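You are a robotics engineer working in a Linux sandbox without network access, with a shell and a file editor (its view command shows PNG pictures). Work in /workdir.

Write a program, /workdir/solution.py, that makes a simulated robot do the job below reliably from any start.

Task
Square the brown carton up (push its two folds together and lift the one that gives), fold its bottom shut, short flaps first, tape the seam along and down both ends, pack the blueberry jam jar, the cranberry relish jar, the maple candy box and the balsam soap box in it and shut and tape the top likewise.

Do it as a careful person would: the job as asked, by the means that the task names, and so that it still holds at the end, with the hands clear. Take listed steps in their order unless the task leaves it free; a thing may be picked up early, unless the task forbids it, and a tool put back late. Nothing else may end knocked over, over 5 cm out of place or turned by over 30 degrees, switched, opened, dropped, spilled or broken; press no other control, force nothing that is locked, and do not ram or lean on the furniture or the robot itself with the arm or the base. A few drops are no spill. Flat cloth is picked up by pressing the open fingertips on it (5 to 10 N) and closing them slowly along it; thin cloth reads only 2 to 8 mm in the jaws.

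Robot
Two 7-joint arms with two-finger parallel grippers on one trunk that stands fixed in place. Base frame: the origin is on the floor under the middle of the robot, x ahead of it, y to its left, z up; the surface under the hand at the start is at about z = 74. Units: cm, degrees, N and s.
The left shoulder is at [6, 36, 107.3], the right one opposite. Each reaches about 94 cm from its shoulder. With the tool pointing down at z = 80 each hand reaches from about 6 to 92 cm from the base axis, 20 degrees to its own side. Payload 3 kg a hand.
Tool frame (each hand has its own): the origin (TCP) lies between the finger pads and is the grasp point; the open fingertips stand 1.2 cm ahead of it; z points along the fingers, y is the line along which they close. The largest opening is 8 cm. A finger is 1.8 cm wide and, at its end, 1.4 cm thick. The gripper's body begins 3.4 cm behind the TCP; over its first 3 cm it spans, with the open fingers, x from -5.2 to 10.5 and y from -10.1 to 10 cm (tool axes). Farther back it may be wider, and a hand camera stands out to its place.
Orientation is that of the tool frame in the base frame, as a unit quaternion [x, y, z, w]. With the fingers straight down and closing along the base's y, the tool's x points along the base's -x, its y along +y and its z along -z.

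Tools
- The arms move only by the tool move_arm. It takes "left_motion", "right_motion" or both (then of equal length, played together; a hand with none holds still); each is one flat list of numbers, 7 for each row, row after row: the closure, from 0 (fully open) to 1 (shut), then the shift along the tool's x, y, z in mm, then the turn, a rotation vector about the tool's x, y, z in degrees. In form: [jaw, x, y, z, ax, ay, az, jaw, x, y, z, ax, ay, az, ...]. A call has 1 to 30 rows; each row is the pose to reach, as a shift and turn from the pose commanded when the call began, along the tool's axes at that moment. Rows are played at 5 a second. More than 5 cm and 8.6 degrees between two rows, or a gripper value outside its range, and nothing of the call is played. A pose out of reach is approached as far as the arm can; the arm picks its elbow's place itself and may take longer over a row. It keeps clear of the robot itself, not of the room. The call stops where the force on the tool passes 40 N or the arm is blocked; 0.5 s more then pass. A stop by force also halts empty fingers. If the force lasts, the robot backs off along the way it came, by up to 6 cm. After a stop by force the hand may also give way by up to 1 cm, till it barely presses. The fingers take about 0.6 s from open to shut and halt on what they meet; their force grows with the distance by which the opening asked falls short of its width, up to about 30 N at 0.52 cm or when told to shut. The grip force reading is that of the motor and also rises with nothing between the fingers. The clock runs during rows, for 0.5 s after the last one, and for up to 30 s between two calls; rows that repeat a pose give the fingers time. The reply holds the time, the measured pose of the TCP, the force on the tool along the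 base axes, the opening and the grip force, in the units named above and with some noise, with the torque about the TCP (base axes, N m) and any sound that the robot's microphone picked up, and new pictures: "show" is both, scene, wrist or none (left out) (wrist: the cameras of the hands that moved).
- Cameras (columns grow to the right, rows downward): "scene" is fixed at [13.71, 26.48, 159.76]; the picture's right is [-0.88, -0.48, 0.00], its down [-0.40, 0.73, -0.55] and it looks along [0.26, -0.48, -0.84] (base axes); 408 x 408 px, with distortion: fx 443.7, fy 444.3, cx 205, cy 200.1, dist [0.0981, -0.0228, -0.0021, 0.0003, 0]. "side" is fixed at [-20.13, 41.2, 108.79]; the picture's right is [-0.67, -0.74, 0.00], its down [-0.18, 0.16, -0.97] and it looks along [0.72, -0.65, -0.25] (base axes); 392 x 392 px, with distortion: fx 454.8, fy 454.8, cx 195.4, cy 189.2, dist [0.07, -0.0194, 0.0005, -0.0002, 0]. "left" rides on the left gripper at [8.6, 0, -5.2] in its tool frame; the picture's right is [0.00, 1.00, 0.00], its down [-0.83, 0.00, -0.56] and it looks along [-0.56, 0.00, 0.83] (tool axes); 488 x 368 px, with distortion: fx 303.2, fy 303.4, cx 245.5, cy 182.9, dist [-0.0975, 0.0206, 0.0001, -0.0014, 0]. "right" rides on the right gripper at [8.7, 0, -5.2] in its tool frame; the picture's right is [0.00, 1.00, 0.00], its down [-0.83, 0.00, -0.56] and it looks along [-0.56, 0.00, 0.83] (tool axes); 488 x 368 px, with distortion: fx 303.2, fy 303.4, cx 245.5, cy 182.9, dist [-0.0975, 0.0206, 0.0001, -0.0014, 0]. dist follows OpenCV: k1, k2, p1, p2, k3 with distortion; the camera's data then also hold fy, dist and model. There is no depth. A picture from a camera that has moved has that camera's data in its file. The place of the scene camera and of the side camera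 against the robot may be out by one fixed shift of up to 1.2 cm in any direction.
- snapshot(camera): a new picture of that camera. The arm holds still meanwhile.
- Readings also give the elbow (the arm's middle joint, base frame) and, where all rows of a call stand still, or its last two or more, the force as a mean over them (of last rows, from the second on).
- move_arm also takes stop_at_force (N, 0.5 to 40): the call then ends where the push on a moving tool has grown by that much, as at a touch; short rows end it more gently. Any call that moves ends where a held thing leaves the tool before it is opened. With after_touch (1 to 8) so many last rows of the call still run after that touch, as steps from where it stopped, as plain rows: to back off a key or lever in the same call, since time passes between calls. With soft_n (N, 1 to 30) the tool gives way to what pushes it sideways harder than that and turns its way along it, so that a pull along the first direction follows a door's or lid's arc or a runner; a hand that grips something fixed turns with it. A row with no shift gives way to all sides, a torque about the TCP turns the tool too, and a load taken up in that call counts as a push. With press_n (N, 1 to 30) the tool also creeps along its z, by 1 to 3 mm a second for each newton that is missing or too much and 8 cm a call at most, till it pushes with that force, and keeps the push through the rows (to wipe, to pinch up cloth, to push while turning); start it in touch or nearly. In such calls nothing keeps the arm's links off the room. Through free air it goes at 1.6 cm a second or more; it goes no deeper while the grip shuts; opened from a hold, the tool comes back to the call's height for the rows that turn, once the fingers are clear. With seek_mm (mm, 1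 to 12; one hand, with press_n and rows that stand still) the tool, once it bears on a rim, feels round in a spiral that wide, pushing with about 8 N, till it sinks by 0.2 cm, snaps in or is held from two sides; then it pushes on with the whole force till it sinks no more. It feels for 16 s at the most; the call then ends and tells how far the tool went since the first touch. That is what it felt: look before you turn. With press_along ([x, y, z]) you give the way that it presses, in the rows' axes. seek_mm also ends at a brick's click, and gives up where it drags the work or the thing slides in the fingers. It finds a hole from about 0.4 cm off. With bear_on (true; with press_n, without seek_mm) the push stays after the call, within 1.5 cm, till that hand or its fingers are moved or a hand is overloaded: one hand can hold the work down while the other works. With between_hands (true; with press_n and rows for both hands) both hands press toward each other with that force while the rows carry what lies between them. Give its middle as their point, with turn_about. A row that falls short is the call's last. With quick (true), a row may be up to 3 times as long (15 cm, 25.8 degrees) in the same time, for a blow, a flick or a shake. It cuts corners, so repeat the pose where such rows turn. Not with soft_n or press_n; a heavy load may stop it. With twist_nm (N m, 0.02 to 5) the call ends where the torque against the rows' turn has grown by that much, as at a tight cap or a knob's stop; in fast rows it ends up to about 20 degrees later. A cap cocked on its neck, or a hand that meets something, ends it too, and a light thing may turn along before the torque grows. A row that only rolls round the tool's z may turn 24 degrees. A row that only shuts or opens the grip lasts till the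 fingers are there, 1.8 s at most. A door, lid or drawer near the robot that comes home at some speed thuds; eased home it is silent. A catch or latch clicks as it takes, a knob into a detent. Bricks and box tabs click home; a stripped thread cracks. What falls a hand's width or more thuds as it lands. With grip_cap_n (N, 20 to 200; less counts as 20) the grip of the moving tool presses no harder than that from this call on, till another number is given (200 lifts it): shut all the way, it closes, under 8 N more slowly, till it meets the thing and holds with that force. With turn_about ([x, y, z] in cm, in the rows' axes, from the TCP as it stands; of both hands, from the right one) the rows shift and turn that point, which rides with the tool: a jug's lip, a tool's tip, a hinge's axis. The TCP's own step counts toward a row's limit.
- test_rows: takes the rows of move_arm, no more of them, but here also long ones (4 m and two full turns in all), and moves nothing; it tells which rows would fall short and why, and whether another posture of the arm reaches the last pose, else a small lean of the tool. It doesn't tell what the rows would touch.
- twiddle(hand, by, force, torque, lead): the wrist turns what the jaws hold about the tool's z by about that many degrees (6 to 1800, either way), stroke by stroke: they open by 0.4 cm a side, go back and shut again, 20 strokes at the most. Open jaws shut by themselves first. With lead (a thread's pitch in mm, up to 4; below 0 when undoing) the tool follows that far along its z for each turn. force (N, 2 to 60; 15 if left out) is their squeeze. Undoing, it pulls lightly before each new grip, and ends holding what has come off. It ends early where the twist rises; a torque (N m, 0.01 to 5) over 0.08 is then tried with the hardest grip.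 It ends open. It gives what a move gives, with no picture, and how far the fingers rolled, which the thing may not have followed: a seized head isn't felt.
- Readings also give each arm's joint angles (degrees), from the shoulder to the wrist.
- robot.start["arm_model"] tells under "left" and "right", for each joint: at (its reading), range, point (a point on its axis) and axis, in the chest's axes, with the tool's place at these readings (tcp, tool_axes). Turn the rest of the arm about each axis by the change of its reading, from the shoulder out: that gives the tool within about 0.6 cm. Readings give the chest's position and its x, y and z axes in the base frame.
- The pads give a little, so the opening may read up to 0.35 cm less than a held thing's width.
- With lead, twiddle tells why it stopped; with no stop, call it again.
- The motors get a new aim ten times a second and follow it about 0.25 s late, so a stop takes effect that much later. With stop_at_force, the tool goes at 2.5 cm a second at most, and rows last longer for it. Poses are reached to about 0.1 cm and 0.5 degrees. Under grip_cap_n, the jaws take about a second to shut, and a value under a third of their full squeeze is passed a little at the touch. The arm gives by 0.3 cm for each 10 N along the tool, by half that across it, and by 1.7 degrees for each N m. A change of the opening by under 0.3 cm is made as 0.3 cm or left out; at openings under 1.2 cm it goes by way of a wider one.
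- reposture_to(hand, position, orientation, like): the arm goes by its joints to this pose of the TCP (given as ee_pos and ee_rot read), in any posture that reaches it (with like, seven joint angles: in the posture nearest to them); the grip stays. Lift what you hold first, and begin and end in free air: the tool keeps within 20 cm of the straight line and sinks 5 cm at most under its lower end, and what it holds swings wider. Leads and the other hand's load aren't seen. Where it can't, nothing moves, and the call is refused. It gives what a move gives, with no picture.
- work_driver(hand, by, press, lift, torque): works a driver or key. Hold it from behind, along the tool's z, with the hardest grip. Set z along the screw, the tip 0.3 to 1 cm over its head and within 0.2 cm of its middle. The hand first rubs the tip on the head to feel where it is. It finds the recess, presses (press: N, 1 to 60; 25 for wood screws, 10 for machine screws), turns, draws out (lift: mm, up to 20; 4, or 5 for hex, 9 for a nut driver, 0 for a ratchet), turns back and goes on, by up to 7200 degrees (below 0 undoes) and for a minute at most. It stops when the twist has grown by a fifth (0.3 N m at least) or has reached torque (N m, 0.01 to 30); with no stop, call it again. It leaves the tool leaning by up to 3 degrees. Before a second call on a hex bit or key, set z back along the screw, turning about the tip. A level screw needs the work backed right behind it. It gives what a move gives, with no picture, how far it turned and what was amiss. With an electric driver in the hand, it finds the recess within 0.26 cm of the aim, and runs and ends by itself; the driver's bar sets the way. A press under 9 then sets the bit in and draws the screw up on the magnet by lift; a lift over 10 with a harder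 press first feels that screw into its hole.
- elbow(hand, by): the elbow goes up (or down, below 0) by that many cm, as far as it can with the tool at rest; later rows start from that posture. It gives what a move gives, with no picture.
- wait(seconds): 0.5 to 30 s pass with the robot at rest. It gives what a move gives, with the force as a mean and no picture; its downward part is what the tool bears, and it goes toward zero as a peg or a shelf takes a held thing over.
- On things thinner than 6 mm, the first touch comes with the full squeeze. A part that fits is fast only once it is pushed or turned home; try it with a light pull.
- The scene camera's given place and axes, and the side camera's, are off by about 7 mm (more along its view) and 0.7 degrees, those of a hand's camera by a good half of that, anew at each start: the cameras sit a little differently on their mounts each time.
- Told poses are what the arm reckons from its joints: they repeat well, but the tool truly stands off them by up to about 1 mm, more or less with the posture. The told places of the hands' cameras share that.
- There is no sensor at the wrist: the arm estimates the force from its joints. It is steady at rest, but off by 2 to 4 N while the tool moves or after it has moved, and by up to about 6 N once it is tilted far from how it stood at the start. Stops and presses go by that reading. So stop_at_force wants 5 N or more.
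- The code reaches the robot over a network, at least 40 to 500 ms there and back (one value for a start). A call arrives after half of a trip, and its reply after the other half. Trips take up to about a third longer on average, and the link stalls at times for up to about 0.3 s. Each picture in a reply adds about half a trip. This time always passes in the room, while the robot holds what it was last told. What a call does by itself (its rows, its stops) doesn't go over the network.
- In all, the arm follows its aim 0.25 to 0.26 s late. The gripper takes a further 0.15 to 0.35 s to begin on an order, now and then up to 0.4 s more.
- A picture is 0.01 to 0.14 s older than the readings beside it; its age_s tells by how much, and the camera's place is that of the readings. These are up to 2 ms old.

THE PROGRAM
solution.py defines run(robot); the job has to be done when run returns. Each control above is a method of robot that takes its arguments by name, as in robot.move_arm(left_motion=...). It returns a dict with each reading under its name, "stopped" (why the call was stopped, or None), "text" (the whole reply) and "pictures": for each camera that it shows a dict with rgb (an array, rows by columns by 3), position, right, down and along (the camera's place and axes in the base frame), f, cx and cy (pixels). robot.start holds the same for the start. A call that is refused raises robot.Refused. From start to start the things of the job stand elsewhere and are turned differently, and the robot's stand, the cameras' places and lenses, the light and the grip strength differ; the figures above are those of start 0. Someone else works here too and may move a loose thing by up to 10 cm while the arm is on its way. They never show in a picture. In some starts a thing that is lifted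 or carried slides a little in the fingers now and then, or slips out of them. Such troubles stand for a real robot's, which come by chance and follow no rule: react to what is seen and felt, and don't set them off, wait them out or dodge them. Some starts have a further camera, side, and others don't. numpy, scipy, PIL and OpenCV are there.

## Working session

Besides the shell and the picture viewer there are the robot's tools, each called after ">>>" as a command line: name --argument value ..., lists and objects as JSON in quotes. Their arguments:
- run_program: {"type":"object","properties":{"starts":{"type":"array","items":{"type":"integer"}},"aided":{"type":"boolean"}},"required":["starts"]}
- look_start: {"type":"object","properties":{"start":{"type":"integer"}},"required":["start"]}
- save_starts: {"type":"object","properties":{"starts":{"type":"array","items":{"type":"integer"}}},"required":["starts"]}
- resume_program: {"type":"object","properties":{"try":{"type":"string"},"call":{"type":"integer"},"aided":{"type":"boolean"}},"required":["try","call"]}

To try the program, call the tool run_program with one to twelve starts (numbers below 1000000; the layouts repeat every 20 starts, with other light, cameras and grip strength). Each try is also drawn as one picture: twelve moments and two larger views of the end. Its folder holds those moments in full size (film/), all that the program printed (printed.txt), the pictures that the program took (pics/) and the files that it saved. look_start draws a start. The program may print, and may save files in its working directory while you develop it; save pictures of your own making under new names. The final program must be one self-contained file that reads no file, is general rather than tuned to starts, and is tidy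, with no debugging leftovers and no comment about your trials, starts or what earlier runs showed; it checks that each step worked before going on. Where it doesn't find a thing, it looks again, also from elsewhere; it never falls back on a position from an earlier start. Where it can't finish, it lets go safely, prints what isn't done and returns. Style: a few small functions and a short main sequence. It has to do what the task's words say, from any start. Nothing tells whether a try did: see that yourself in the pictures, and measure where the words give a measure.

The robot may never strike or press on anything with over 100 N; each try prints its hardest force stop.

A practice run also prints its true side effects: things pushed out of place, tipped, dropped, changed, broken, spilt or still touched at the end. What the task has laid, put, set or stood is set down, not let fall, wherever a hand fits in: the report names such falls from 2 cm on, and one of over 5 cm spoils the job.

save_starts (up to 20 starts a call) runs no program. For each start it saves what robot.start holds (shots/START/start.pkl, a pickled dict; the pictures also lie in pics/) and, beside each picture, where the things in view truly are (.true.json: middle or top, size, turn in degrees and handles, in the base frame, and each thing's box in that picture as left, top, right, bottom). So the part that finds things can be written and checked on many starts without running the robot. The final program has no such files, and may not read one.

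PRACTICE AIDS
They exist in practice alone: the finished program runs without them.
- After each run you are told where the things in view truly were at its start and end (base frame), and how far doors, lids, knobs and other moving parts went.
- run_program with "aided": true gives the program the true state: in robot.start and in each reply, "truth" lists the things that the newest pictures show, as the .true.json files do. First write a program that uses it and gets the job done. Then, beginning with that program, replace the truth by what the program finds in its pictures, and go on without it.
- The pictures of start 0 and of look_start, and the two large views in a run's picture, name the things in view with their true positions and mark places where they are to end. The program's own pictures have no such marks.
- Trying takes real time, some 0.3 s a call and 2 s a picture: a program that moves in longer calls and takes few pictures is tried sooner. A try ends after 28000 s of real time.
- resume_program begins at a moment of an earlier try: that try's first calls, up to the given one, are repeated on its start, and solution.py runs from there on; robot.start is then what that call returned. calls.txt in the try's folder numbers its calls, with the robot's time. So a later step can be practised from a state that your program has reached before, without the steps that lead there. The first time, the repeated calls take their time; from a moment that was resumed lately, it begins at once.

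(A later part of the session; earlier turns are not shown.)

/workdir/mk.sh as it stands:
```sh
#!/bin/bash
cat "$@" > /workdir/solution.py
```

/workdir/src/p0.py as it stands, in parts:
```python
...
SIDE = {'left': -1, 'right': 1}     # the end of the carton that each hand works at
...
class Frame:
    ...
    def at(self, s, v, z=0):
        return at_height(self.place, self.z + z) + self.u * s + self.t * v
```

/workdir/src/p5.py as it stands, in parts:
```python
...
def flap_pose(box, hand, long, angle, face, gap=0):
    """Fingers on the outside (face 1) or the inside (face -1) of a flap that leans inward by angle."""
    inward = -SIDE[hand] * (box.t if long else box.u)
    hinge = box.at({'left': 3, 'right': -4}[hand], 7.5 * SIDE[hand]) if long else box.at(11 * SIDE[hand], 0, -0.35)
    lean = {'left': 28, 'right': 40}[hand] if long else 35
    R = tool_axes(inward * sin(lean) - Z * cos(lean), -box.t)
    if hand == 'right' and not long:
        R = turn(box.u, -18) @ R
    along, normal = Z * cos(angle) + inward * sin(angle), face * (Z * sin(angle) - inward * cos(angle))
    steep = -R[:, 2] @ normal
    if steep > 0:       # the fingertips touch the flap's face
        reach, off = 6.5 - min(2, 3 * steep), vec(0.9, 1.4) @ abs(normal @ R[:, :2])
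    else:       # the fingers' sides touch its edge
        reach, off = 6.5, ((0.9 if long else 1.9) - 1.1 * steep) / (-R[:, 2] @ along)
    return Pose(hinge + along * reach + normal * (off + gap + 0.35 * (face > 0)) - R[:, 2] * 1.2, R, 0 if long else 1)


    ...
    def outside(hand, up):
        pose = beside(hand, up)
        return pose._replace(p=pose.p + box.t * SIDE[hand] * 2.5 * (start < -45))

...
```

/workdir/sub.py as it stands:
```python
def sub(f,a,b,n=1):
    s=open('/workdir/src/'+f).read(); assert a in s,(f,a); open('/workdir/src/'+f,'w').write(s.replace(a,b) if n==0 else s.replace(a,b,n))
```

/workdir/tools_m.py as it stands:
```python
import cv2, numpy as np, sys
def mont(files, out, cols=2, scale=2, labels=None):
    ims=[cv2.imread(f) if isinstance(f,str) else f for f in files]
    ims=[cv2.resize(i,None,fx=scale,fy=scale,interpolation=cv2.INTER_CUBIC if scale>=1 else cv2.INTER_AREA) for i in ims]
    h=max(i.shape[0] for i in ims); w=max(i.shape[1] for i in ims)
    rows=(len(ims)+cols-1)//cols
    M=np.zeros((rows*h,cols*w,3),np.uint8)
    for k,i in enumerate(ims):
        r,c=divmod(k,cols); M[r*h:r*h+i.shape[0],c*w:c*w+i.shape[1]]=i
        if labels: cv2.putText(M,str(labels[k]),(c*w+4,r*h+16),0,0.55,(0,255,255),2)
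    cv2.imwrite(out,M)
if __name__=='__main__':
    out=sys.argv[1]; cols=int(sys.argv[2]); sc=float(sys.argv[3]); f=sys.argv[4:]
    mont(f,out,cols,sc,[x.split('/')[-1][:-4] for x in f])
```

>>> resume_program --try "045_start23" --call 90 --aided true

```text
start 23: the program ran to its end; ended at 240 s after 7 calls; force stops 0; side effects: none; picture: runs/046_start23/film.png
truly, at the start (base frame, cm): blueberry jam jar middle [50.2, -1.8, 76.8], turned -100.0 degrees; brown carton inside top [32.0, -19.0, 81.8], turned -93.0 degrees; cranberry relish jar middle [47.2, 15.4, 76.8], turned -37.0 degrees; maple candy box middle [37.0, 0.2, 75.5], turned 63.0 degrees; balsam soap box middle [34.6, 12.6, 75.5], turned -128.0 degrees; brown carton back top flap middle [45.6, -34.7, 75.1], turned to 0.0 degrees (shut 90.0, open 0.0); brown carton right top flap middle [45.0, -38.2, 74.4], turned to -0.0 degrees (shut 90.0, open 0.0); carton leaflet middle [74.0, -33.3, 87.3], turned -82.0 degrees; brown carton back wall middle [36.2, -34.2, 75.1], turned to 178.0 degrees (shut 90.0, open 0.0); brown carton right wall middle [36.0, -37.7, 74.4], turned to 2.0 degrees (shut 90.0, open 0.0); red tape gun middle [42.7, -59.9, 76.9], turned 25.0 degrees; brown carton front top flap middle [46.3, -19.7, 74.2], turned to 0.0 degrees (shut 90.0, open 0.0); brown carton left top flap middle [46.1, -16.2, 74.8], turned to 0.0 degrees (shut 90.0, open 0.0); brown carton back bottom flap middle [26.8, -33.7, 75.1], turned to 0.0 degrees (shut 90.0, open 0.0); brown carton right bottom flap middle [27.1, -37.3, 74.4], turned to -0.0 degrees (shut 90.0, open 0.0); brown carton left wall middle [37.1, -15.7, 74.8], turned to 2.0 degrees (shut 90.0, open 0.0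)
truly, at the end (base frame, cm): brown carton middle [35.4, -23.0, 87.1], turned -112.0 degrees; blueberry jam jar middle [59.1, 7.1, 76.8], turned -100.0 degrees; brown carton inside top [42.5, -25.9, 92.1], turned -112.0 degrees; cranberry relish jar middle [47.2, 15.4, 76.8], turned -37.0 degrees; maple candy box middle [28.9, -1.0, 75.5], turned 63.0 degrees; balsam soap box middle [34.6, 12.6, 75.5], turned -128.0 degrees; brown carton back bottom flap middle [49.5, -29.0, 96.5], turned to 0.0 degrees (shut 90.0, open 0.0); brown carton front bottom flap middle [35.4, -23.0, 96.5], turned to 0.1 degrees (shut 90.0, open 0.0); brown carton left bottom flap middle [45.2, -19.1, 92.3], turned to 90.9 degrees (shut 90.0, open 0.0); brown carton right bottom flap middle [39.7, -32.8, 92.2], turned to 91.6 degrees (shut 90.0, open 0.0); brown carton back wall middle [49.5, -29.0, 87.1], turned to 90.8 degrees (shut 90.0, open 0.0); brown carton left wall middle [46.7, -15.6, 87.1], turned to 89.2 degrees (shut 90.0, open 0.0); brown carton right wall middle [38.2, -36.3, 87.1], turned to 89.2 degrees (shut 90.0, open 0.0); brown carton back top flap middle [49.5, -28.9, 77.8], turned to 1.1 degrees (shut 90.0, open 0.0); brown carton front top flap middle [35.4, -23.0, 77.8], turned to 0.4 degrees (shut 90.0, open 0.0); brown carton left top flap middle [46.7, -15.6, 78.2], turned to 0.0 degrees (shut 90.0, open 0.0)
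truly, parts that move: brown carton back top flap turns from 90 (shut) to 0 (open) degrees: 0 at the start, 0 to 1.1 on the way, 1.1 at the end; brown carton right top flap turns from 90 (shut) to 0 (open) degrees: -0 at the start, -0.1 to -0 on the way, -0.1 at the end; brown carton back wall turns from 90 (shut) to 0 (open) degrees: 178 at the start, 45 to 178 on the way, 90.8 at the end; brown carton right wall turns from 90 (shut) to 0 (open) degrees: 2 at the start, 2 to 135 on the way, 89.2 at the end; brown carton front top flap turns from 90 (shut) to 0 (open) degrees: 0 at the start, 0 to 0.4 on the way, 0.4 at the end; brown carton left top flap turns from 90 (shut) to 0 (open) degrees: 0 at the start, 0 to 0 on the way, 0 at the end; brown carton back bottom flap turns from 90 (shut) to 0 (open) degrees: 0 at the start, 0 to 0 on the way, 0 at the end; brown carton right bottom flap turns from 90 (shut) to 0 (open) degrees: -0 at the start, -0 to 150.7 on the way, 91.6 at the end
#96 fold_shortNone t=236 | l [ 46.6 -10.8 105.7] F[-2.  0. -0.] o8.0 [35, 11, 12, 109, 11, 56, 19] | r [ 34.1 -39.7 105.8] F[-2. -0.  1.] o8.0 [0, -36, -15, 152, 7, 82, 11]
    bawa=91 lebo=91 lewa=89 ribo=92 riwa=89 ([35.4, -23.0, 87.1], -112.0, 90) ([42.5, -25.9, 92.1], -112.0)
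  !97 move_arm left hand out of reach, : row 10 (row 10: the arm would meet the other arm; short by 0.8 cm and 0.0 degrees)
, box.place)
  File "solution.py", line 835, in shut
    if fold_long(rig, box, long_start):
       ~~~~~~~~~^^^^^^^^^^^^^^^^^^^^^^
  File "solution.py", line 1007, in g
    r = f(*a, **k); after(r, *a); return r
  File "solution.py", line 819, in fold_long
    rig.both(lambda h: [beside(h, 0)._replace(p=box.at(13 * SIDE[h], 13 * SIDE[h], 15)), outside(h, 9), outside(h, 0), beside(h, 0)])
    ~~~~~~~~^^^^^^^^^^^^^^^^^^^^^^^^^^^^^^^^^^^^^^^^^^^^^^^^^^^^^^^^^^^^^^^^^^^^^^^^^^^^^^^^^^^^^^^^^^^^^^^^^^^^^^^^^^^^^^^^^^^^^^^^^
  File "solution.py", line 273, in both
    self.move({h: way(h) for h in HANDS}, **options)
    ~~~~~~~~~^^^^^^^^^^^^^^^^^^^^^^^^^^^^^^^^^^^^^^^
  File "solution.py", line 266, in move
    raise Trouble(problem)
<run_path>.Trouble: left hand out of reach, approached as far as the arm can: row 10 (row 10: the arm would meet the other arm; short by 0.8 cm and 0.0 degrees)

#97 END t=240 | l [ 32.  -24.2 107.9] F[-1. -1. -1.] o8.0 [44, 11, 28, 110, -37, 47, 71] | r [ 53.7 -26.3 107. ] F[-1.  1.  2.] o8.0 [11, 12, -8, 102, 18, 102, 23]
```

```bash
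cd /workdir && python3 - <<'EOF'
from sub import sub
sub('p5.py',"""    hinge = box.at({'left': 3, 'right': -4}[hand], 7.5 * SIDE[hand]) if long else box.at(11 * SIDE[hand], 0, -0.35)
""","""    station = SIDE[hand] * (2 - max(angle, 0) / 17)       # the hands pass each other as the long flaps come down
    hinge = box.at(station, 7.5 * SIDE[hand]) if long else box.at(11 * SIDE[hand], 0, -0.35)
""")
sub('p5.py',"outside(h, 9), outside(h, 0)","outside(h, 5), outside(h, 0)")
EOF
./mk.sh src/p[0-6].py src/dev.py src/t2.py && python3 -c "import solution"
```

```text
(no output)
```

>>> resume_program --try "045_start23" --call 90 --aided true

```text
start 23: the program ran to its end; ended at 764 s after 214 calls; force stops 0; side effects: none; picture: runs/047_start23/film.png
truly, at the start (base frame, cm): blueberry jam jar middle [50.2, -1.8, 76.8], turned -100.0 degrees; brown carton inside top [32.0, -19.0, 81.8], turned -93.0 degrees; cranberry relish jar middle [47.2, 15.4, 76.8], turned -37.0 degrees; maple candy box middle [37.0, 0.2, 75.5], turned 63.0 degrees; balsam soap box middle [34.6, 12.6, 75.5], turned -128.0 degrees; brown carton back top flap middle [45.6, -34.7, 75.1], turned to 0.0 degrees (shut 90.0, open 0.0); brown carton right top flap middle [45.0, -38.2, 74.4], turned to -0.0 degrees (shut 90.0, open 0.0); carton leaflet middle [74.0, -33.3, 87.3], turned -82.0 degrees; brown carton back wall middle [36.2, -34.2, 75.1], turned to 178.0 degrees (shut 90.0, open 0.0); brown carton right wall middle [36.0, -37.7, 74.4], turned to 2.0 degrees (shut 90.0, open 0.0); red tape gun middle [42.7, -59.9, 76.9], turned 25.0 degrees; brown carton front top flap middle [46.3, -19.7, 74.2], turned to 0.0 degrees (shut 90.0, open 0.0); brown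 carton left top flap middle [46.1, -16.2, 74.8], turned to 0.0 degrees (shut 90.0, open 0.0); brown carton back bottom flap middle [26.8, -33.7, 75.1], turned to 0.0 degrees (shut 90.0, open 0.0); brown carton right bottom flap middle [27.1, -37.3, 74.4], turned to -0.0 degrees (shut 90.0, open 0.0); brown carton left wall middle [37.1, -15.7, 74.8], turned to 2.0 degrees (shut 90.0, open 0.0)
truly, at the end (base frame, cm): brown carton middle [51.7, -27.4, 79.7], turned -108.0 degrees; cranberry relish jar middle [48.0, -26.3, 77.1], turned -105.0 degrees; maple candy box middle [42.5, -31.7, 76.2], turned 175.0 degrees; balsam soap box middle [47.1, -18.4, 76.2], turned -24.0 degrees; brown carton right top flap middle [42.2, -31.8, 84.7], turned to 93.9 degrees (shut 90.0, open 0.0); red tape gun middle [42.9, -59.9, 76.9], turned 25.0 degrees; brown carton right wall middle [40.9, -35.4, 79.7], turned to 91.5 degrees (shut 90.0, open 0.0); brown carton front top flap middle [48.1, -26.2, 85.3], turned to 90.4 degrees (shut 90.0, open 0.0); brown carton back top flap middle [40.9, -23.4, 85.3], turned to 90.4 degrees (shut 90.0, open 0.0); brown carton right bottom flap middle [42.2, -31.8, 74.5], turned to 89.7 degrees (shut 90.0, open 0.0); brown carton back wall middle [37.2, -22.2, 79.7], turned to 88.5 degrees (shut 90.0, open 0.0); brown carton front bottom flap middle [48.1, -26.2, 74.2], turned to 90.0 degrees (shut 90.0, open 0.0); brown carton left top flap middle [46.7, -17.8, 84.8], turned to 91.3 degrees (shut 90.0, open 0.0); brown carton back bottom flap middle [40.9, -23.4, 74.2], turned to 90.0 degrees (shut 90.0, open 0.0); carton leaflet middle [74.0, -33.3, 87.3], turned -82.0 degrees; brown carton left bottom flap middle [46.7, -17.8, 74.5],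 turned to 89.7 degrees (shut 90.0, open 0.0)
truly, parts that move: brown carton back top flap turns from 90 (shut) to 0 (open) degrees: 0 at the start, -163.6 to 90.4 on the way, 90.4 at the end; brown carton right top flap turns from 90 (shut) to 0 (open) degrees: -0 at the start, -161.8 to 157.3 on the way, 93.9 at the end; brown carton back wall turns from 90 (shut) to 0 (open) degrees: 178 at the start, 87.6 to 178 on the way, 88.5 at the end; brown carton right wall turns from 90 (shut) to 0 (open) degrees: 2 at the start, 2 to 92.4 on the way, 91.5 at the end; brown carton front top flap turns from 90 (shut) to 0 (open) degrees: 0 at the start, -154.9 to 90.5 on the way, 90.4 at the end; brown carton left top flap turns from 90 (shut) to 0 (open) degrees: 0 at the start, -161.4 to 149 on the way, 91.3 at the end; brown carton back bottom flap turns from 90 (shut) to 0 (open) degrees: 0 at the start, 0 to 90.4 on the way, 90 at the end; brown carton right bottom flap turns from 90 (shut) to 0 (open) degrees: -0 at the start, -0 to 148.5 on the way, 89.7 at the end
e force on the tool changed by as much as was asked
packed balsam soap box [46.9, -18.7, 76.2] 0
#239 KEEP packed t=581 | l [ 47.8  -5.  100. ] F[ 0. -1. -1.] o5.8 [30, 18, 21, 106, -21, 71, -40] | r [ 46.  -56.  109.9] F[-1. -1. -0.] o8.0 [-1, -20, -23, 134, -8, 65, -19]
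#247 raise_shortNone t=599 | l [ 48.4 -10.3  96.5] F[1. 0. 0.] o0.0 [35, 17, 8, 117, 47, 42, -12] | r [ 38.7 -39.4  96.5] F[-3. -1.  1.] o0.0 [6, -21, -29, 157, 28, 62, -13]
    babo=90 bato=-87 bawa=88 frbo=90 frto=-82 lebo=90 leto=10 lewa=92 ribo=90 rito=7 riwa=92 ([51.1, -27.8, 79.7], -112.0, 90) ([44.0, -25.0, 74.8], -112.0)
#253 fold_shortNone t=626 | l [46.7 -9.2 98.2] F[-0.  0.  0.] o8.0 [45, 14, 1, 116, 15, 46, 17] | r [ 35.6 -38.8  98.5] F[-1.  0.  0.] o8.0 [4, -27, -18, 157, 7, 69, 7]
    babo=90 bato=-87 bawa=88 frbo=90 frto=-82 lebo=90 leto=86 lewa=92 ribo=90 rito=94 riwa=92 ([51.1, -27.8, 79.7], -112.0, 90) ([44.0, -25.0, 74.8], -112.0)
#260 fold_longTrue t=649 | l [ 40.8 -30.2  86.9] F[-1. -0. 18.] o8.0 [52, 42, 9, 94, -113, 16, 119] | r [ 53.6 -24.5  98.7] F[-1.  0.  1.] o8.0 [14, 18, -8, 107, 18, 92, 20]
    babo=90 bato=90 bawa=88 frbo=90 frto=90 lebo=90 leto=92 lewa=92 ribo=90 rito=94 riwa=92 ([51.7, -27.5, 79.7], -108.0, 90) ([44.4, -25.0, 74.8], -108.0)
#262 locate [  44.4   -24.88 -108.55    0.  ] 0.66 babo=90 bato=90 bawa=88 frbo=90 frto=90 lebo=90 leto=92 lewa=92 ribo=90 rito=94 riwa=92 ([51.7, -27.5, 79.7], -108.0, 90) ([44.4, -25.0, 74.8], -108.0)
#262 KEEP shut2 t=651 | l [ 40.9 -30.2  86.8] F[-1. -1. 19.] o8.0 [52, 42, 9, 94, -113, 16, 119] | r [ 42.8 -25.6 112.4] F[-0.  1.  0.] o8.0 [15, -10, -6, 121, 10, 101, 20]
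#269 took tape gun [ 42.84 -60.09  24.38   0.  ] ([42.9, -60.3], 25.0) o 2.21
#272 lifted t=672 | l [ 40.9 -30.2  86.8] F[-1. -1. 19.] o8.0 [52, 42, 9, 94, -113, 16, 119] | r [ 39.5 -63.7  91.8] F[-1. -2. -4.] o2.2 [-6, -6, -36, 153, 22, 28, -86]
    babo=90 bato=90 bawa=88 frbo=90 frto=90 lebo=90 leto=92 lewa=92 ribo=90 rito=94 riwa=92 ([51.7, -27.5, 79.7], -108.0, 90) ([44.4, -25.0, 74.8], -108.0)
  !284 move_arm heard: snap
#296 locate [  44.47  -24.9  -108.75    0.  ] 0.95 babo=90 bato=90 bawa=88 frbo=90 frto=90 lebo=90 leto=91 lewa=92 ribo=90 rito=94 riwa=92 ([51.7, -27.4, 79.7], -108.0, 90) ([44.4, -25.0, 74.8], -108.0)
  !297 move_arm left hand out of reach, : row 10 (row 10: the arm would meet the other arm; short by 3.1 cm and 8.0 degrees)
[-0.36  0.21  0.38  0.36  0.36  0.36  0.38  0.4   0.39  0.38  0.32  0.32  0.3   0.27  0.39  0.38  0.38]
```

```bash
cd /workdir; cut -c1-230 runs/047_start23/printed.txt | head -60
```

```text
#96 fold_shortNone t=236 | l [ 46.6 -10.8 105.7] F[-0.  1.  0.] o8.0 [35, 11, 12, 109, 10, 56, 19] | r [ 34.  -39.8 105.9] F[-2. -0.  1.] o8.0 [-1, -36, -15, 152, 7, 82, 11]
    bawa=91 lebo=92 lewa=89 ribo=90 riwa=89 ([35.4, -23.1, 87.1], -112.0, 90) ([42.5, -26.0, 92.1], -112.0)
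#102 fold_longTrue t=251 | l [ 39.7 -31.3  94.3] F[-2.  0. 14.] o8.0 [56, 35, 4, 96, -98, 11, 104] | r [ 52.7 -26.3 106. ] F[-1. -0. -0.] o8.0 [10, 11, -6, 106, 17, 100, 23]
    babo=90 bawa=88 frbo=90 lebo=92 lewa=92 ribo=90 riwa=92 ([35.2, -23.5, 87.1], -110.0, 90) ([42.4, -26.1, 92.1], -110.0)
#104 locate [  42.54  -25.93 -110.14    0.  ] 0.58 babo=90 bawa=88 frbo=90 lebo=92 lewa=92 ribo=90 riwa=92 ([35.2, -23.5, 87.1], -110.0, 90) ([42.4, -26.1, 92.1], -110.0)
#104 KEEP shut1 t=253 | l [ 39.7 -31.3  94.3] F[-1. -1. 13.] o8.0 [56, 35, 4, 96, -98, 11, 104] | r [ 42.  -27.  119.7] F[-1. -0.  1.] o8.0 [12, -13, -4, 113, 11, 112, 22]
#111 took tape gun [ 42.66 -59.92  24.47   0.  ] ([42.8, -60.1], 25.0) o 2.21
#114 lifted t=276 | l [ 39.7 -31.3  94.3] F[-1.  0. 14.] o8.0 [56, 35, 4, 96, -98, 11, 104] | r [ 39.5 -63.5  91.7] F[-1. -1. -3.] o2.2 [-9, -6, -33, 153, 23, 28, -87]
    babo=90 bawa=88 frbo=90 lebo=92 lewa=92 ribo=90 riwa=92 ([35.2, -23.5, 87.1], -110.0, 90) ([42.4, -26.1, 92.1], -110.0)
  !126 move_arm heard: snap
#138 locate [  43.31  -24.67 -109.      0.  ] 0.91 babo=90 bawa=88 frbo=90 lebo=92 lewa=92 ribo=90 riwa=92 ([35.9, -22.4, 87.1], -109.0, 90) ([43.2, -24.9, 92.1], -109.0)
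  !139 move_arm left hand out of reach, : row 10 (row 10: the arm would meet the other arm; short by 1.0 cm and 3.0 degrees)
[0.39 0.38 0.37 0.36 0.36 0.38 0.37 0.38 0.39 0.38 0.33 0.31 0.31 0.27 0.39 0.39 0.38]
#146 KEEP taped1 t=368 | l [ 46.  22. 110.] F[ 0. -0. -0.] o8.0 [20, -23, -1, 138, 0, 64, 20] | r [ 38.1 -50.7 107.4] F[-2.  1.  2.] o8.0 [-11, -14, -19, 131, 8, 94, 21]
#148 locate [  43.31  -24.66 -108.96    0.  ] 0.9 babo=90 bawa=88 frbo=90 lebo=92 lewa=92 ribo=90 riwa=92 ([35.9, -22.4, 87.1], -109.0, 90) ([43.2, -24.9, 92.1], -109.0)
#156 clamped t=390 | l [ 47.8 -12.7  84.9] F[ 6. 12.  3.] o6.4 [-19, 69, 61, 113, 54, 33, -142] | r [ 39.1 -36.5  85.1] F[-13. -11.   3.] o6.4 [23, 36, -54, 151, 85, 110, -177]
    babo=90 bawa=88 frbo=90 lebo=92 lewa=92 ribo=90 riwa=92 ([36.1, -22.2, 87.1], -110.0, 90) ([43.3, -24.9, 92.1], -110.0)
#160 rolled t=401 | l [ 47.5 -12.7  91. ] F[-0. 14.  1.] o6.5 [-12, 50, 52, 114, 73, 49, 34] | r [ 39.3 -36.7  91.3] F[ -5. -14.   3.] o6.5 [36, 30, -70, 155, 84, 114, 9]
    babo=90 bawa=88 frbo=90 lebo=90 lewa=92 ribo=90 riwa=92 ([50.6, -27.5, 88.5], -108.0, 89) ([43.4, -24.9, 98.3], -110.0)
#168 locate [  43.37  -24.77 -109.21    0.  ] 0.94 babo=90 bawa=88 frbo=90 lebo=90 lewa=92 ribo=90 riwa=92 ([50.5, -27.4, 79.7], -109.0, 90) ([43.2, -25.0, 74.8], -109.0)
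#168 KEEP turned t=419 | l [ 46.  22. 110.] F[-0. -1. -1.] o6.4 [21, -23, -1, 138, -1, 65, 20] | r [ 43.  -25.5 119.7] F[-1.  0.  1.] o8.0 [11, -11, -2, 111, 12, 112, 22]
#174 opened t=436 | l [48.6 -9.9 98.6] F[-2.  1.  0.] o0.0 [33, 15, 9, 117, 46, 44, -10] | r [ 38.7 -39.7  98.8] F[-4.  1.  1.] o0.0 [0, -23, -24, 156, 28, 66, -12]
    babo=90 bawa=88 frbo=90 lebo=90 leto=-86 lewa=92 ribo=90 rito=-86 riwa=92 ([50.3, -27.3, 79.7], -108.0, 90) ([43.0, -24.9, 74.8], -108.0)
#180 opened t=451 | l [ 32.7 -19.   98.4] F[-1. -2. -1.] o8.0 [62, 10, 5, 124, -41, 33, 79] | r [ 54.8 -30.8  98.7] F[-2. -0.  0.] o8.0 [9, 19, -9, 105, 15, 94, 14]
    babo=90 bato=-87 bawa=88 frbo=90 frto=-82 lebo=90 leto=-86 lewa=92 ribo=90 rito=-86 riwa=92 ([50.6, -27.3, 79.7], -110.0, 90) ([43.4, -24.7, 74.8], -110.0)
#183 KEEP opened t=458 | l [ 46.  22. 110.] F[-2.  0. -0.] o8.0 [21, -23, -2, 138, -1, 65, 20] | r [ 46.  -56.  109.9] F[-1. -1.  1.] o8.0 [-1, -20, -23, 134, -8, 65, -19]
#190 took blueberry jam jar [ 59.06   7.07 146.78   0.  ] ([59.2, 7.1], -100.0) o 4.99
packed blueberry jam jar [40.3, -23.8, 77.2] 0
#204 took cranberry relish jar [  47.19   15.38 -228.69    0.  ] ([47.3, 15.4], -38.0) o 5.01
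packed cranberry relish jar [46.7, -26.0, 77.2] 0
#218 took maple candy box [28.94 -0.99 62.6   0.  ] ([29.0, -0.9], 63.0) o 4.9
  !221 move_arm stopped in row 4 (left hand): the force on the tool changed by as much as was asked
packed maple candy box [41.6, -31.6, 76.2] 0
#232 took balsam soap box [34.64 12.66 51.28  0.  ] ([34.5, 12.7], -130.0) o 4.78
  !235 move_arm stopped in row 4 (left hand): the force on the tool changed by as much as was asked
packed balsam soap box [46.9, -18.7, 76.2] 0
#239 KEEP packed t=581 | l [ 47.8  -5.  100. ] F[ 0. -1. -1.] o5.8 [30, 18, 21, 106, -21, 71, -40] | r [ 46.  -56.  109.9] F[-1. -1. -0.] o8.0 [-1, -20, -23, 134, -8, 65, -19]
#247 raise_shortNone t=599 | l [ 48.4 -10.3  96.5] F[1. 0. 0.] o0.0 [35, 17, 8, 117, 47, 42, -12] | r [ 38.7 -39.4  96.5] F[-3. -1.  1.] o0.0 [6, -21, -29, 157, 28, 62, -13]
    babo=90 bato=-87 bawa=88 frbo=90 frto=-82 lebo=90 leto=10 lewa=92 ribo=90 rito=7 riwa=92 ([51.1, -27.8, 79.7], -112.0, 90) ([44.0, -25.0, 74.8], -112.0)
#253 fold_shortNone t=626 | l [46.7 -9.2 98.2] F[-0.  0.  0.] o8.0 [45, 14, 1, 116, 15, 46, 17] | r [ 35.6 -38.8  98.5] F[-1.  0.  0.] o8.0 [4, -27, -18, 157, 7, 69, 7]
    babo=90 bato=-87 bawa=88 frbo=90 frto=-82 lebo=90 leto=86 lewa=92 ribo=90 rito=94 riwa=92 ([51.1, -27.8, 79.7], -112.0, 90) ([44.0, -25.0, 74.8], -112.0)
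#260 fold_longTrue t=649 | l [ 40.8 -30.2  86.9] F[-1. -0. 18.] o8.0 [52, 42, 9, 94, -113, 16, 119] | r [ 53.6 -24.5  98.7] F[-1.  0.  1.] o8.0 [14, 18, -8, 107, 18, 92, 20]
    babo=90 bato=90 bawa=88 frbo=90 frto=90 lebo=90 leto=92 lewa=92 ribo=90 rito=94 riwa=92 ([51.7, -27.5, 79.7], -108.0, 90) ([44.4, -25.0, 74.8], -108.0)
#262 locate [  44.4   -24.88 -108.55    0.  ] 0.66 babo=90 bato=90 bawa=88 frbo=90 frto=90 lebo=90 leto=92 lewa=92 ribo=90 rito=94 riwa=92 ([51.7, -27.5, 79.7], -108.0, 90) ([44.4, -25.0, 74.8], -108.0)
#262 KEEP shut2 t=651 | l [ 40.9 -30.2  86.8] F[-1. -1. 19.] o8.0 [52, 42, 9, 94, -113, 16, 119] | r [ 42.8 -25.6 112.4] F[-0.  1.  0.] o8.0 [15, -10, -6, 121, 10, 101, 20]
#269 took tape gun [ 42.84 -60.09  24.38   0.  ] ([42.9, -60.3], 25.0) o 2.21
#272 lifted t=672 | l [ 40.9 -30.2  86.8] F[-1. -1. 19.] o8.0 [52, 42, 9, 94, -113, 16, 119] | r [ 39.5 -63.7  91.8] F[-1. -2. -4.] o2.2 [-6, -6, -36, 153, 22, 28, -86]
    babo=90 bato=90 bawa=88 frbo=90 frto=90 lebo=90 leto=92 lewa=92 ribo=90 rito=94 riwa=92 ([51.7, -27.5, 79.7], -108.0, 90) ([44.4, -25.0, 74.8], -108.0)
  !284 move_arm heard: snap
#296 locate [  44.47  -24.9  -108.75    0.  ] 0.95 babo=90 bato=90 bawa=88 frbo=90 frto=90 lebo=90 leto=91 lewa=92 ribo=90 rito=94 riwa=92 ([51.7, -27.4, 79.7], -108.0, 90) ([44.4, -25.0, 74.8], -108.0)
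  !297 move_arm left hand out of reach, : row 10 (row 10: the arm would meet the other arm; short by 3.1 cm and 8.0 degrees)
[-0.36  0.21  0.38  0.36  0.36  0.36  0.38  0.4   0.39  0.38  0.32  0.32  0.3   0.27  0.39  0.38  0.38]
```

View /workdir/runs/047_start23/film.png

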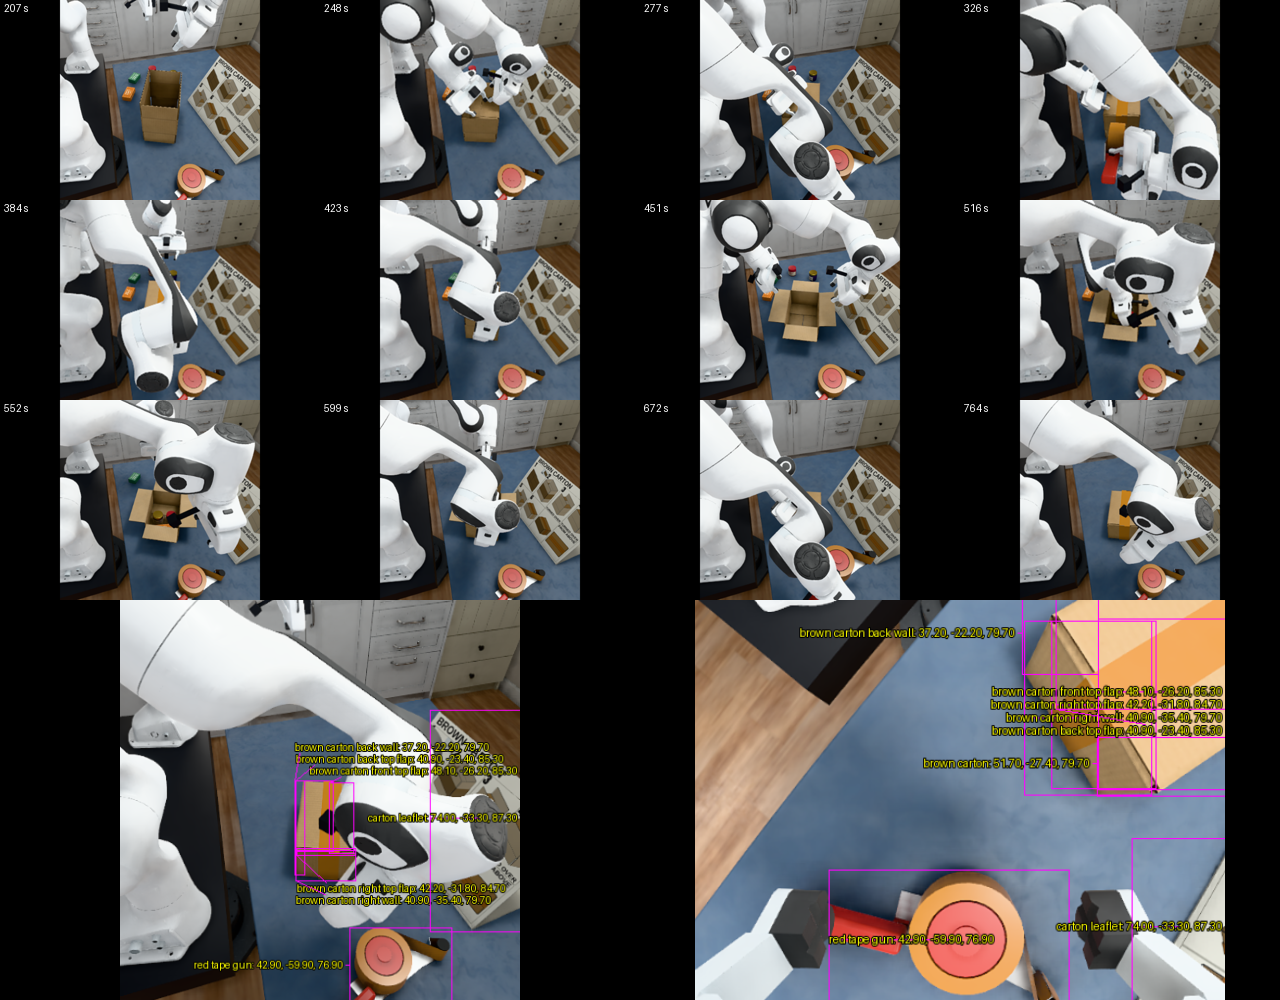

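```bash
cd /workdir && ls runs/047_start23/pics/*.png | xargs -n1 basename | tr '\n' ' '
```

```text
117_right.png 124_scene.png 131_scene.png 133_right.png 135_right.png 138_right.png 143_right.png 144_scene.png 172_right.png 174_left.png 179_right.png 181_right.png 183_right.png 192_scene.png 196_scene.png 204_right.png 211_scene.png 217_scene.png 222_left.png 224_left.png 235_scene.png 237_left.png 239_left.png 250_scene.png 252_left.png 254_left.png 265_scene.png 267_left.png 269_left.png 280_scene.png 288_scene.png 294_scene.png 301_scene.png 303_right.png 305_right.png 307_right.png 312_right.png 313_scene.png 339_right.png 341_left.png 345_right.png 347_right.png 
```

```bash
cd /workdir/runs/047_start23/pics && python3 /workdir/tools_m.py /workdir/tmp/a.png 3 1 133_right.png 143_right.png 312_right.png 174_left.png 179_right.png 181_right.png 341_left.png 345_right.png 303_right.png
```

```text
(no output)
```

View /workdir/tmp/a.png

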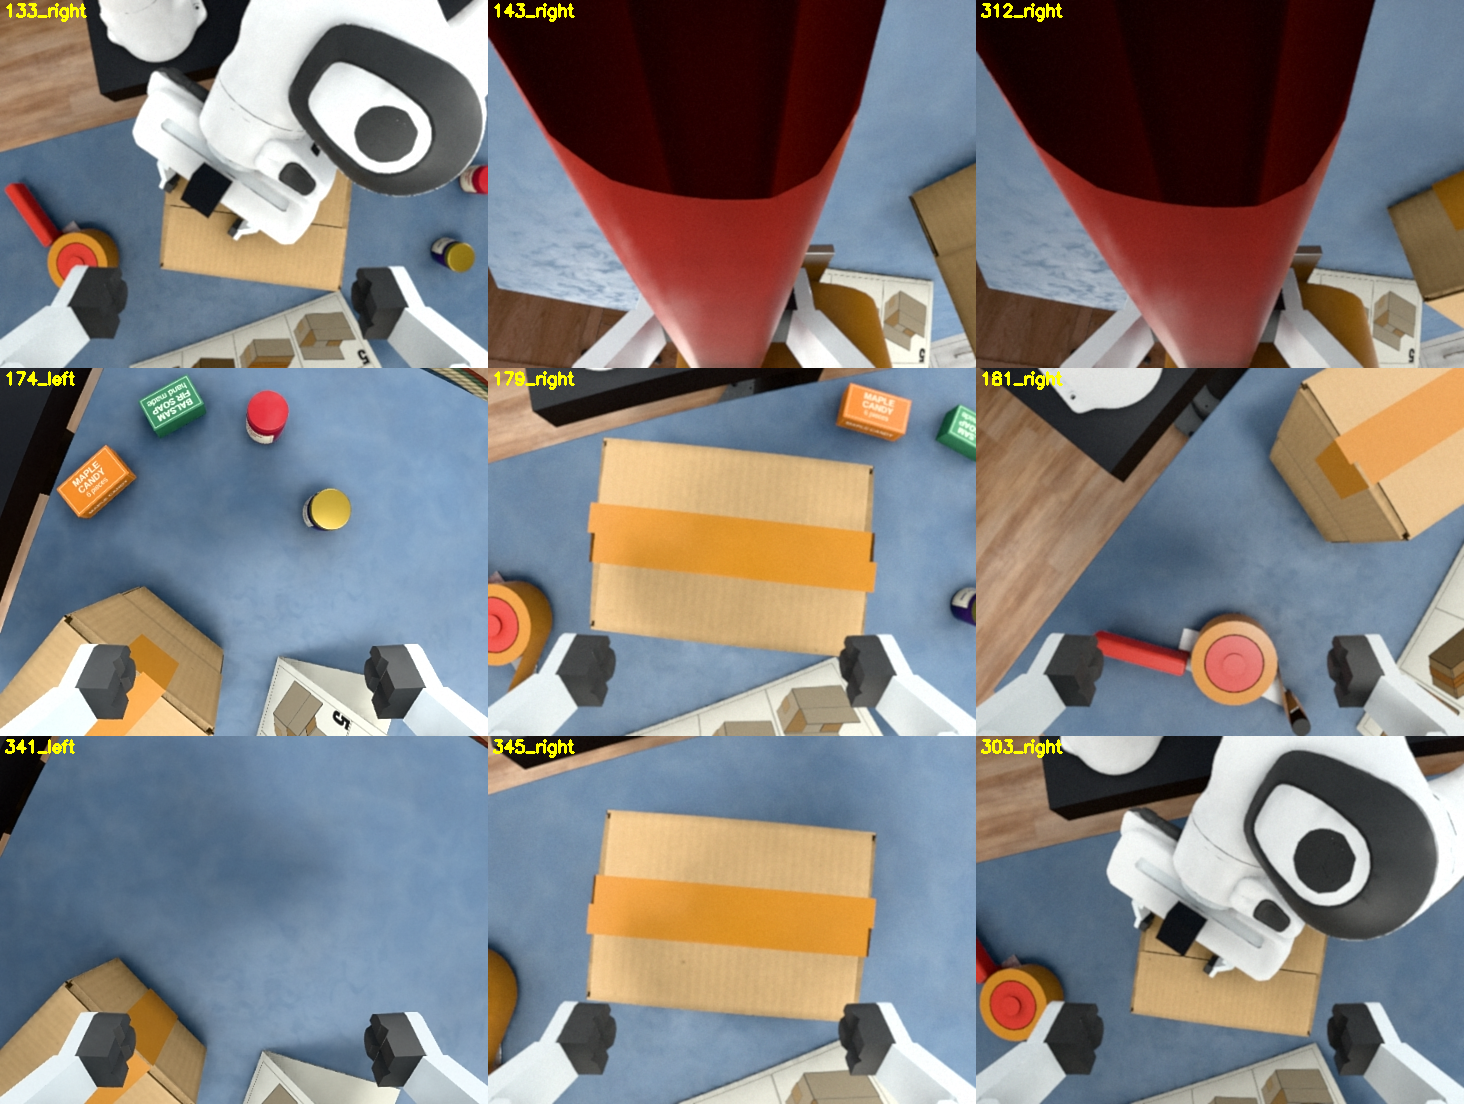

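```bash
cd /workdir && for d in runs/044_* runs/045_* runs/046* runs/047*; do echo $d $(stat -c '%y' $d/solution.py | cut -c12-19) $(stat -c '%y' $d/film.png | cut -c12-19) $(tail -1 $d/calls.txt | cut -c1-20); done; nproc; uptime; awk '{print}' runs/047_start23/calls.txt | sed -n '90,304p' | awk 'BEGIN{p=206.8}{d=$2-p; p=$2; s[$4]+=d; n[$4]++}END{for(k in s)print k,n[k],s[k]}'
```

```text
runs/044_start15 08:20:03 00:00:00 23 36.9 s snapshot
runs/044_start20 08:21:15 00:00:00 23 30.9 s snapshot
runs/044_start23 08:20:00 00:00:00 23 32.4 s snapshot
runs/044_start24 08:20:38 00:00:00 23 27.4 s snapshot
runs/044_start26 08:20:42 00:00:00 23 28.8 s snapshot
runs/044_start28 08:20:43 00:00:00 23 34.5 s snapshot
runs/044_start29 08:20:04 00:00:00 23 35.3 s snapshot
runs/044_start31 08:20:38 00:00:00 23 30.9 s snapshot
runs/044_start33 08:20:03 00:00:00 23 25.0 s snapshot
runs/044_start39 08:21:16 00:00:00 23 33.6 s snapshot
runs/045_start23 08:43:55 00:00:00 90 206.8 s snapshot
runs/045_start26 08:43:59 00:00:00 64 141.2 s move_arm
runs/045_start29 08:43:59 00:00:00 58 113.2 s move_arm
runs/045_start39 08:43:59 00:00:00 114 264.3 s snapshot
runs/046_start23 09:04:32 00:00:00 97 240.0 s move_arm
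runs/047_start23 09:14:19 00:00:00 304 763.3 s snapshot
2
 09:42:26 up 11:36,  0 users,  load average: 0.01, 0.02, 0.00
wait 2 33.5
move_arm 155 468.8
reposture_to 16 43.3
snapshot 42 10.9
```

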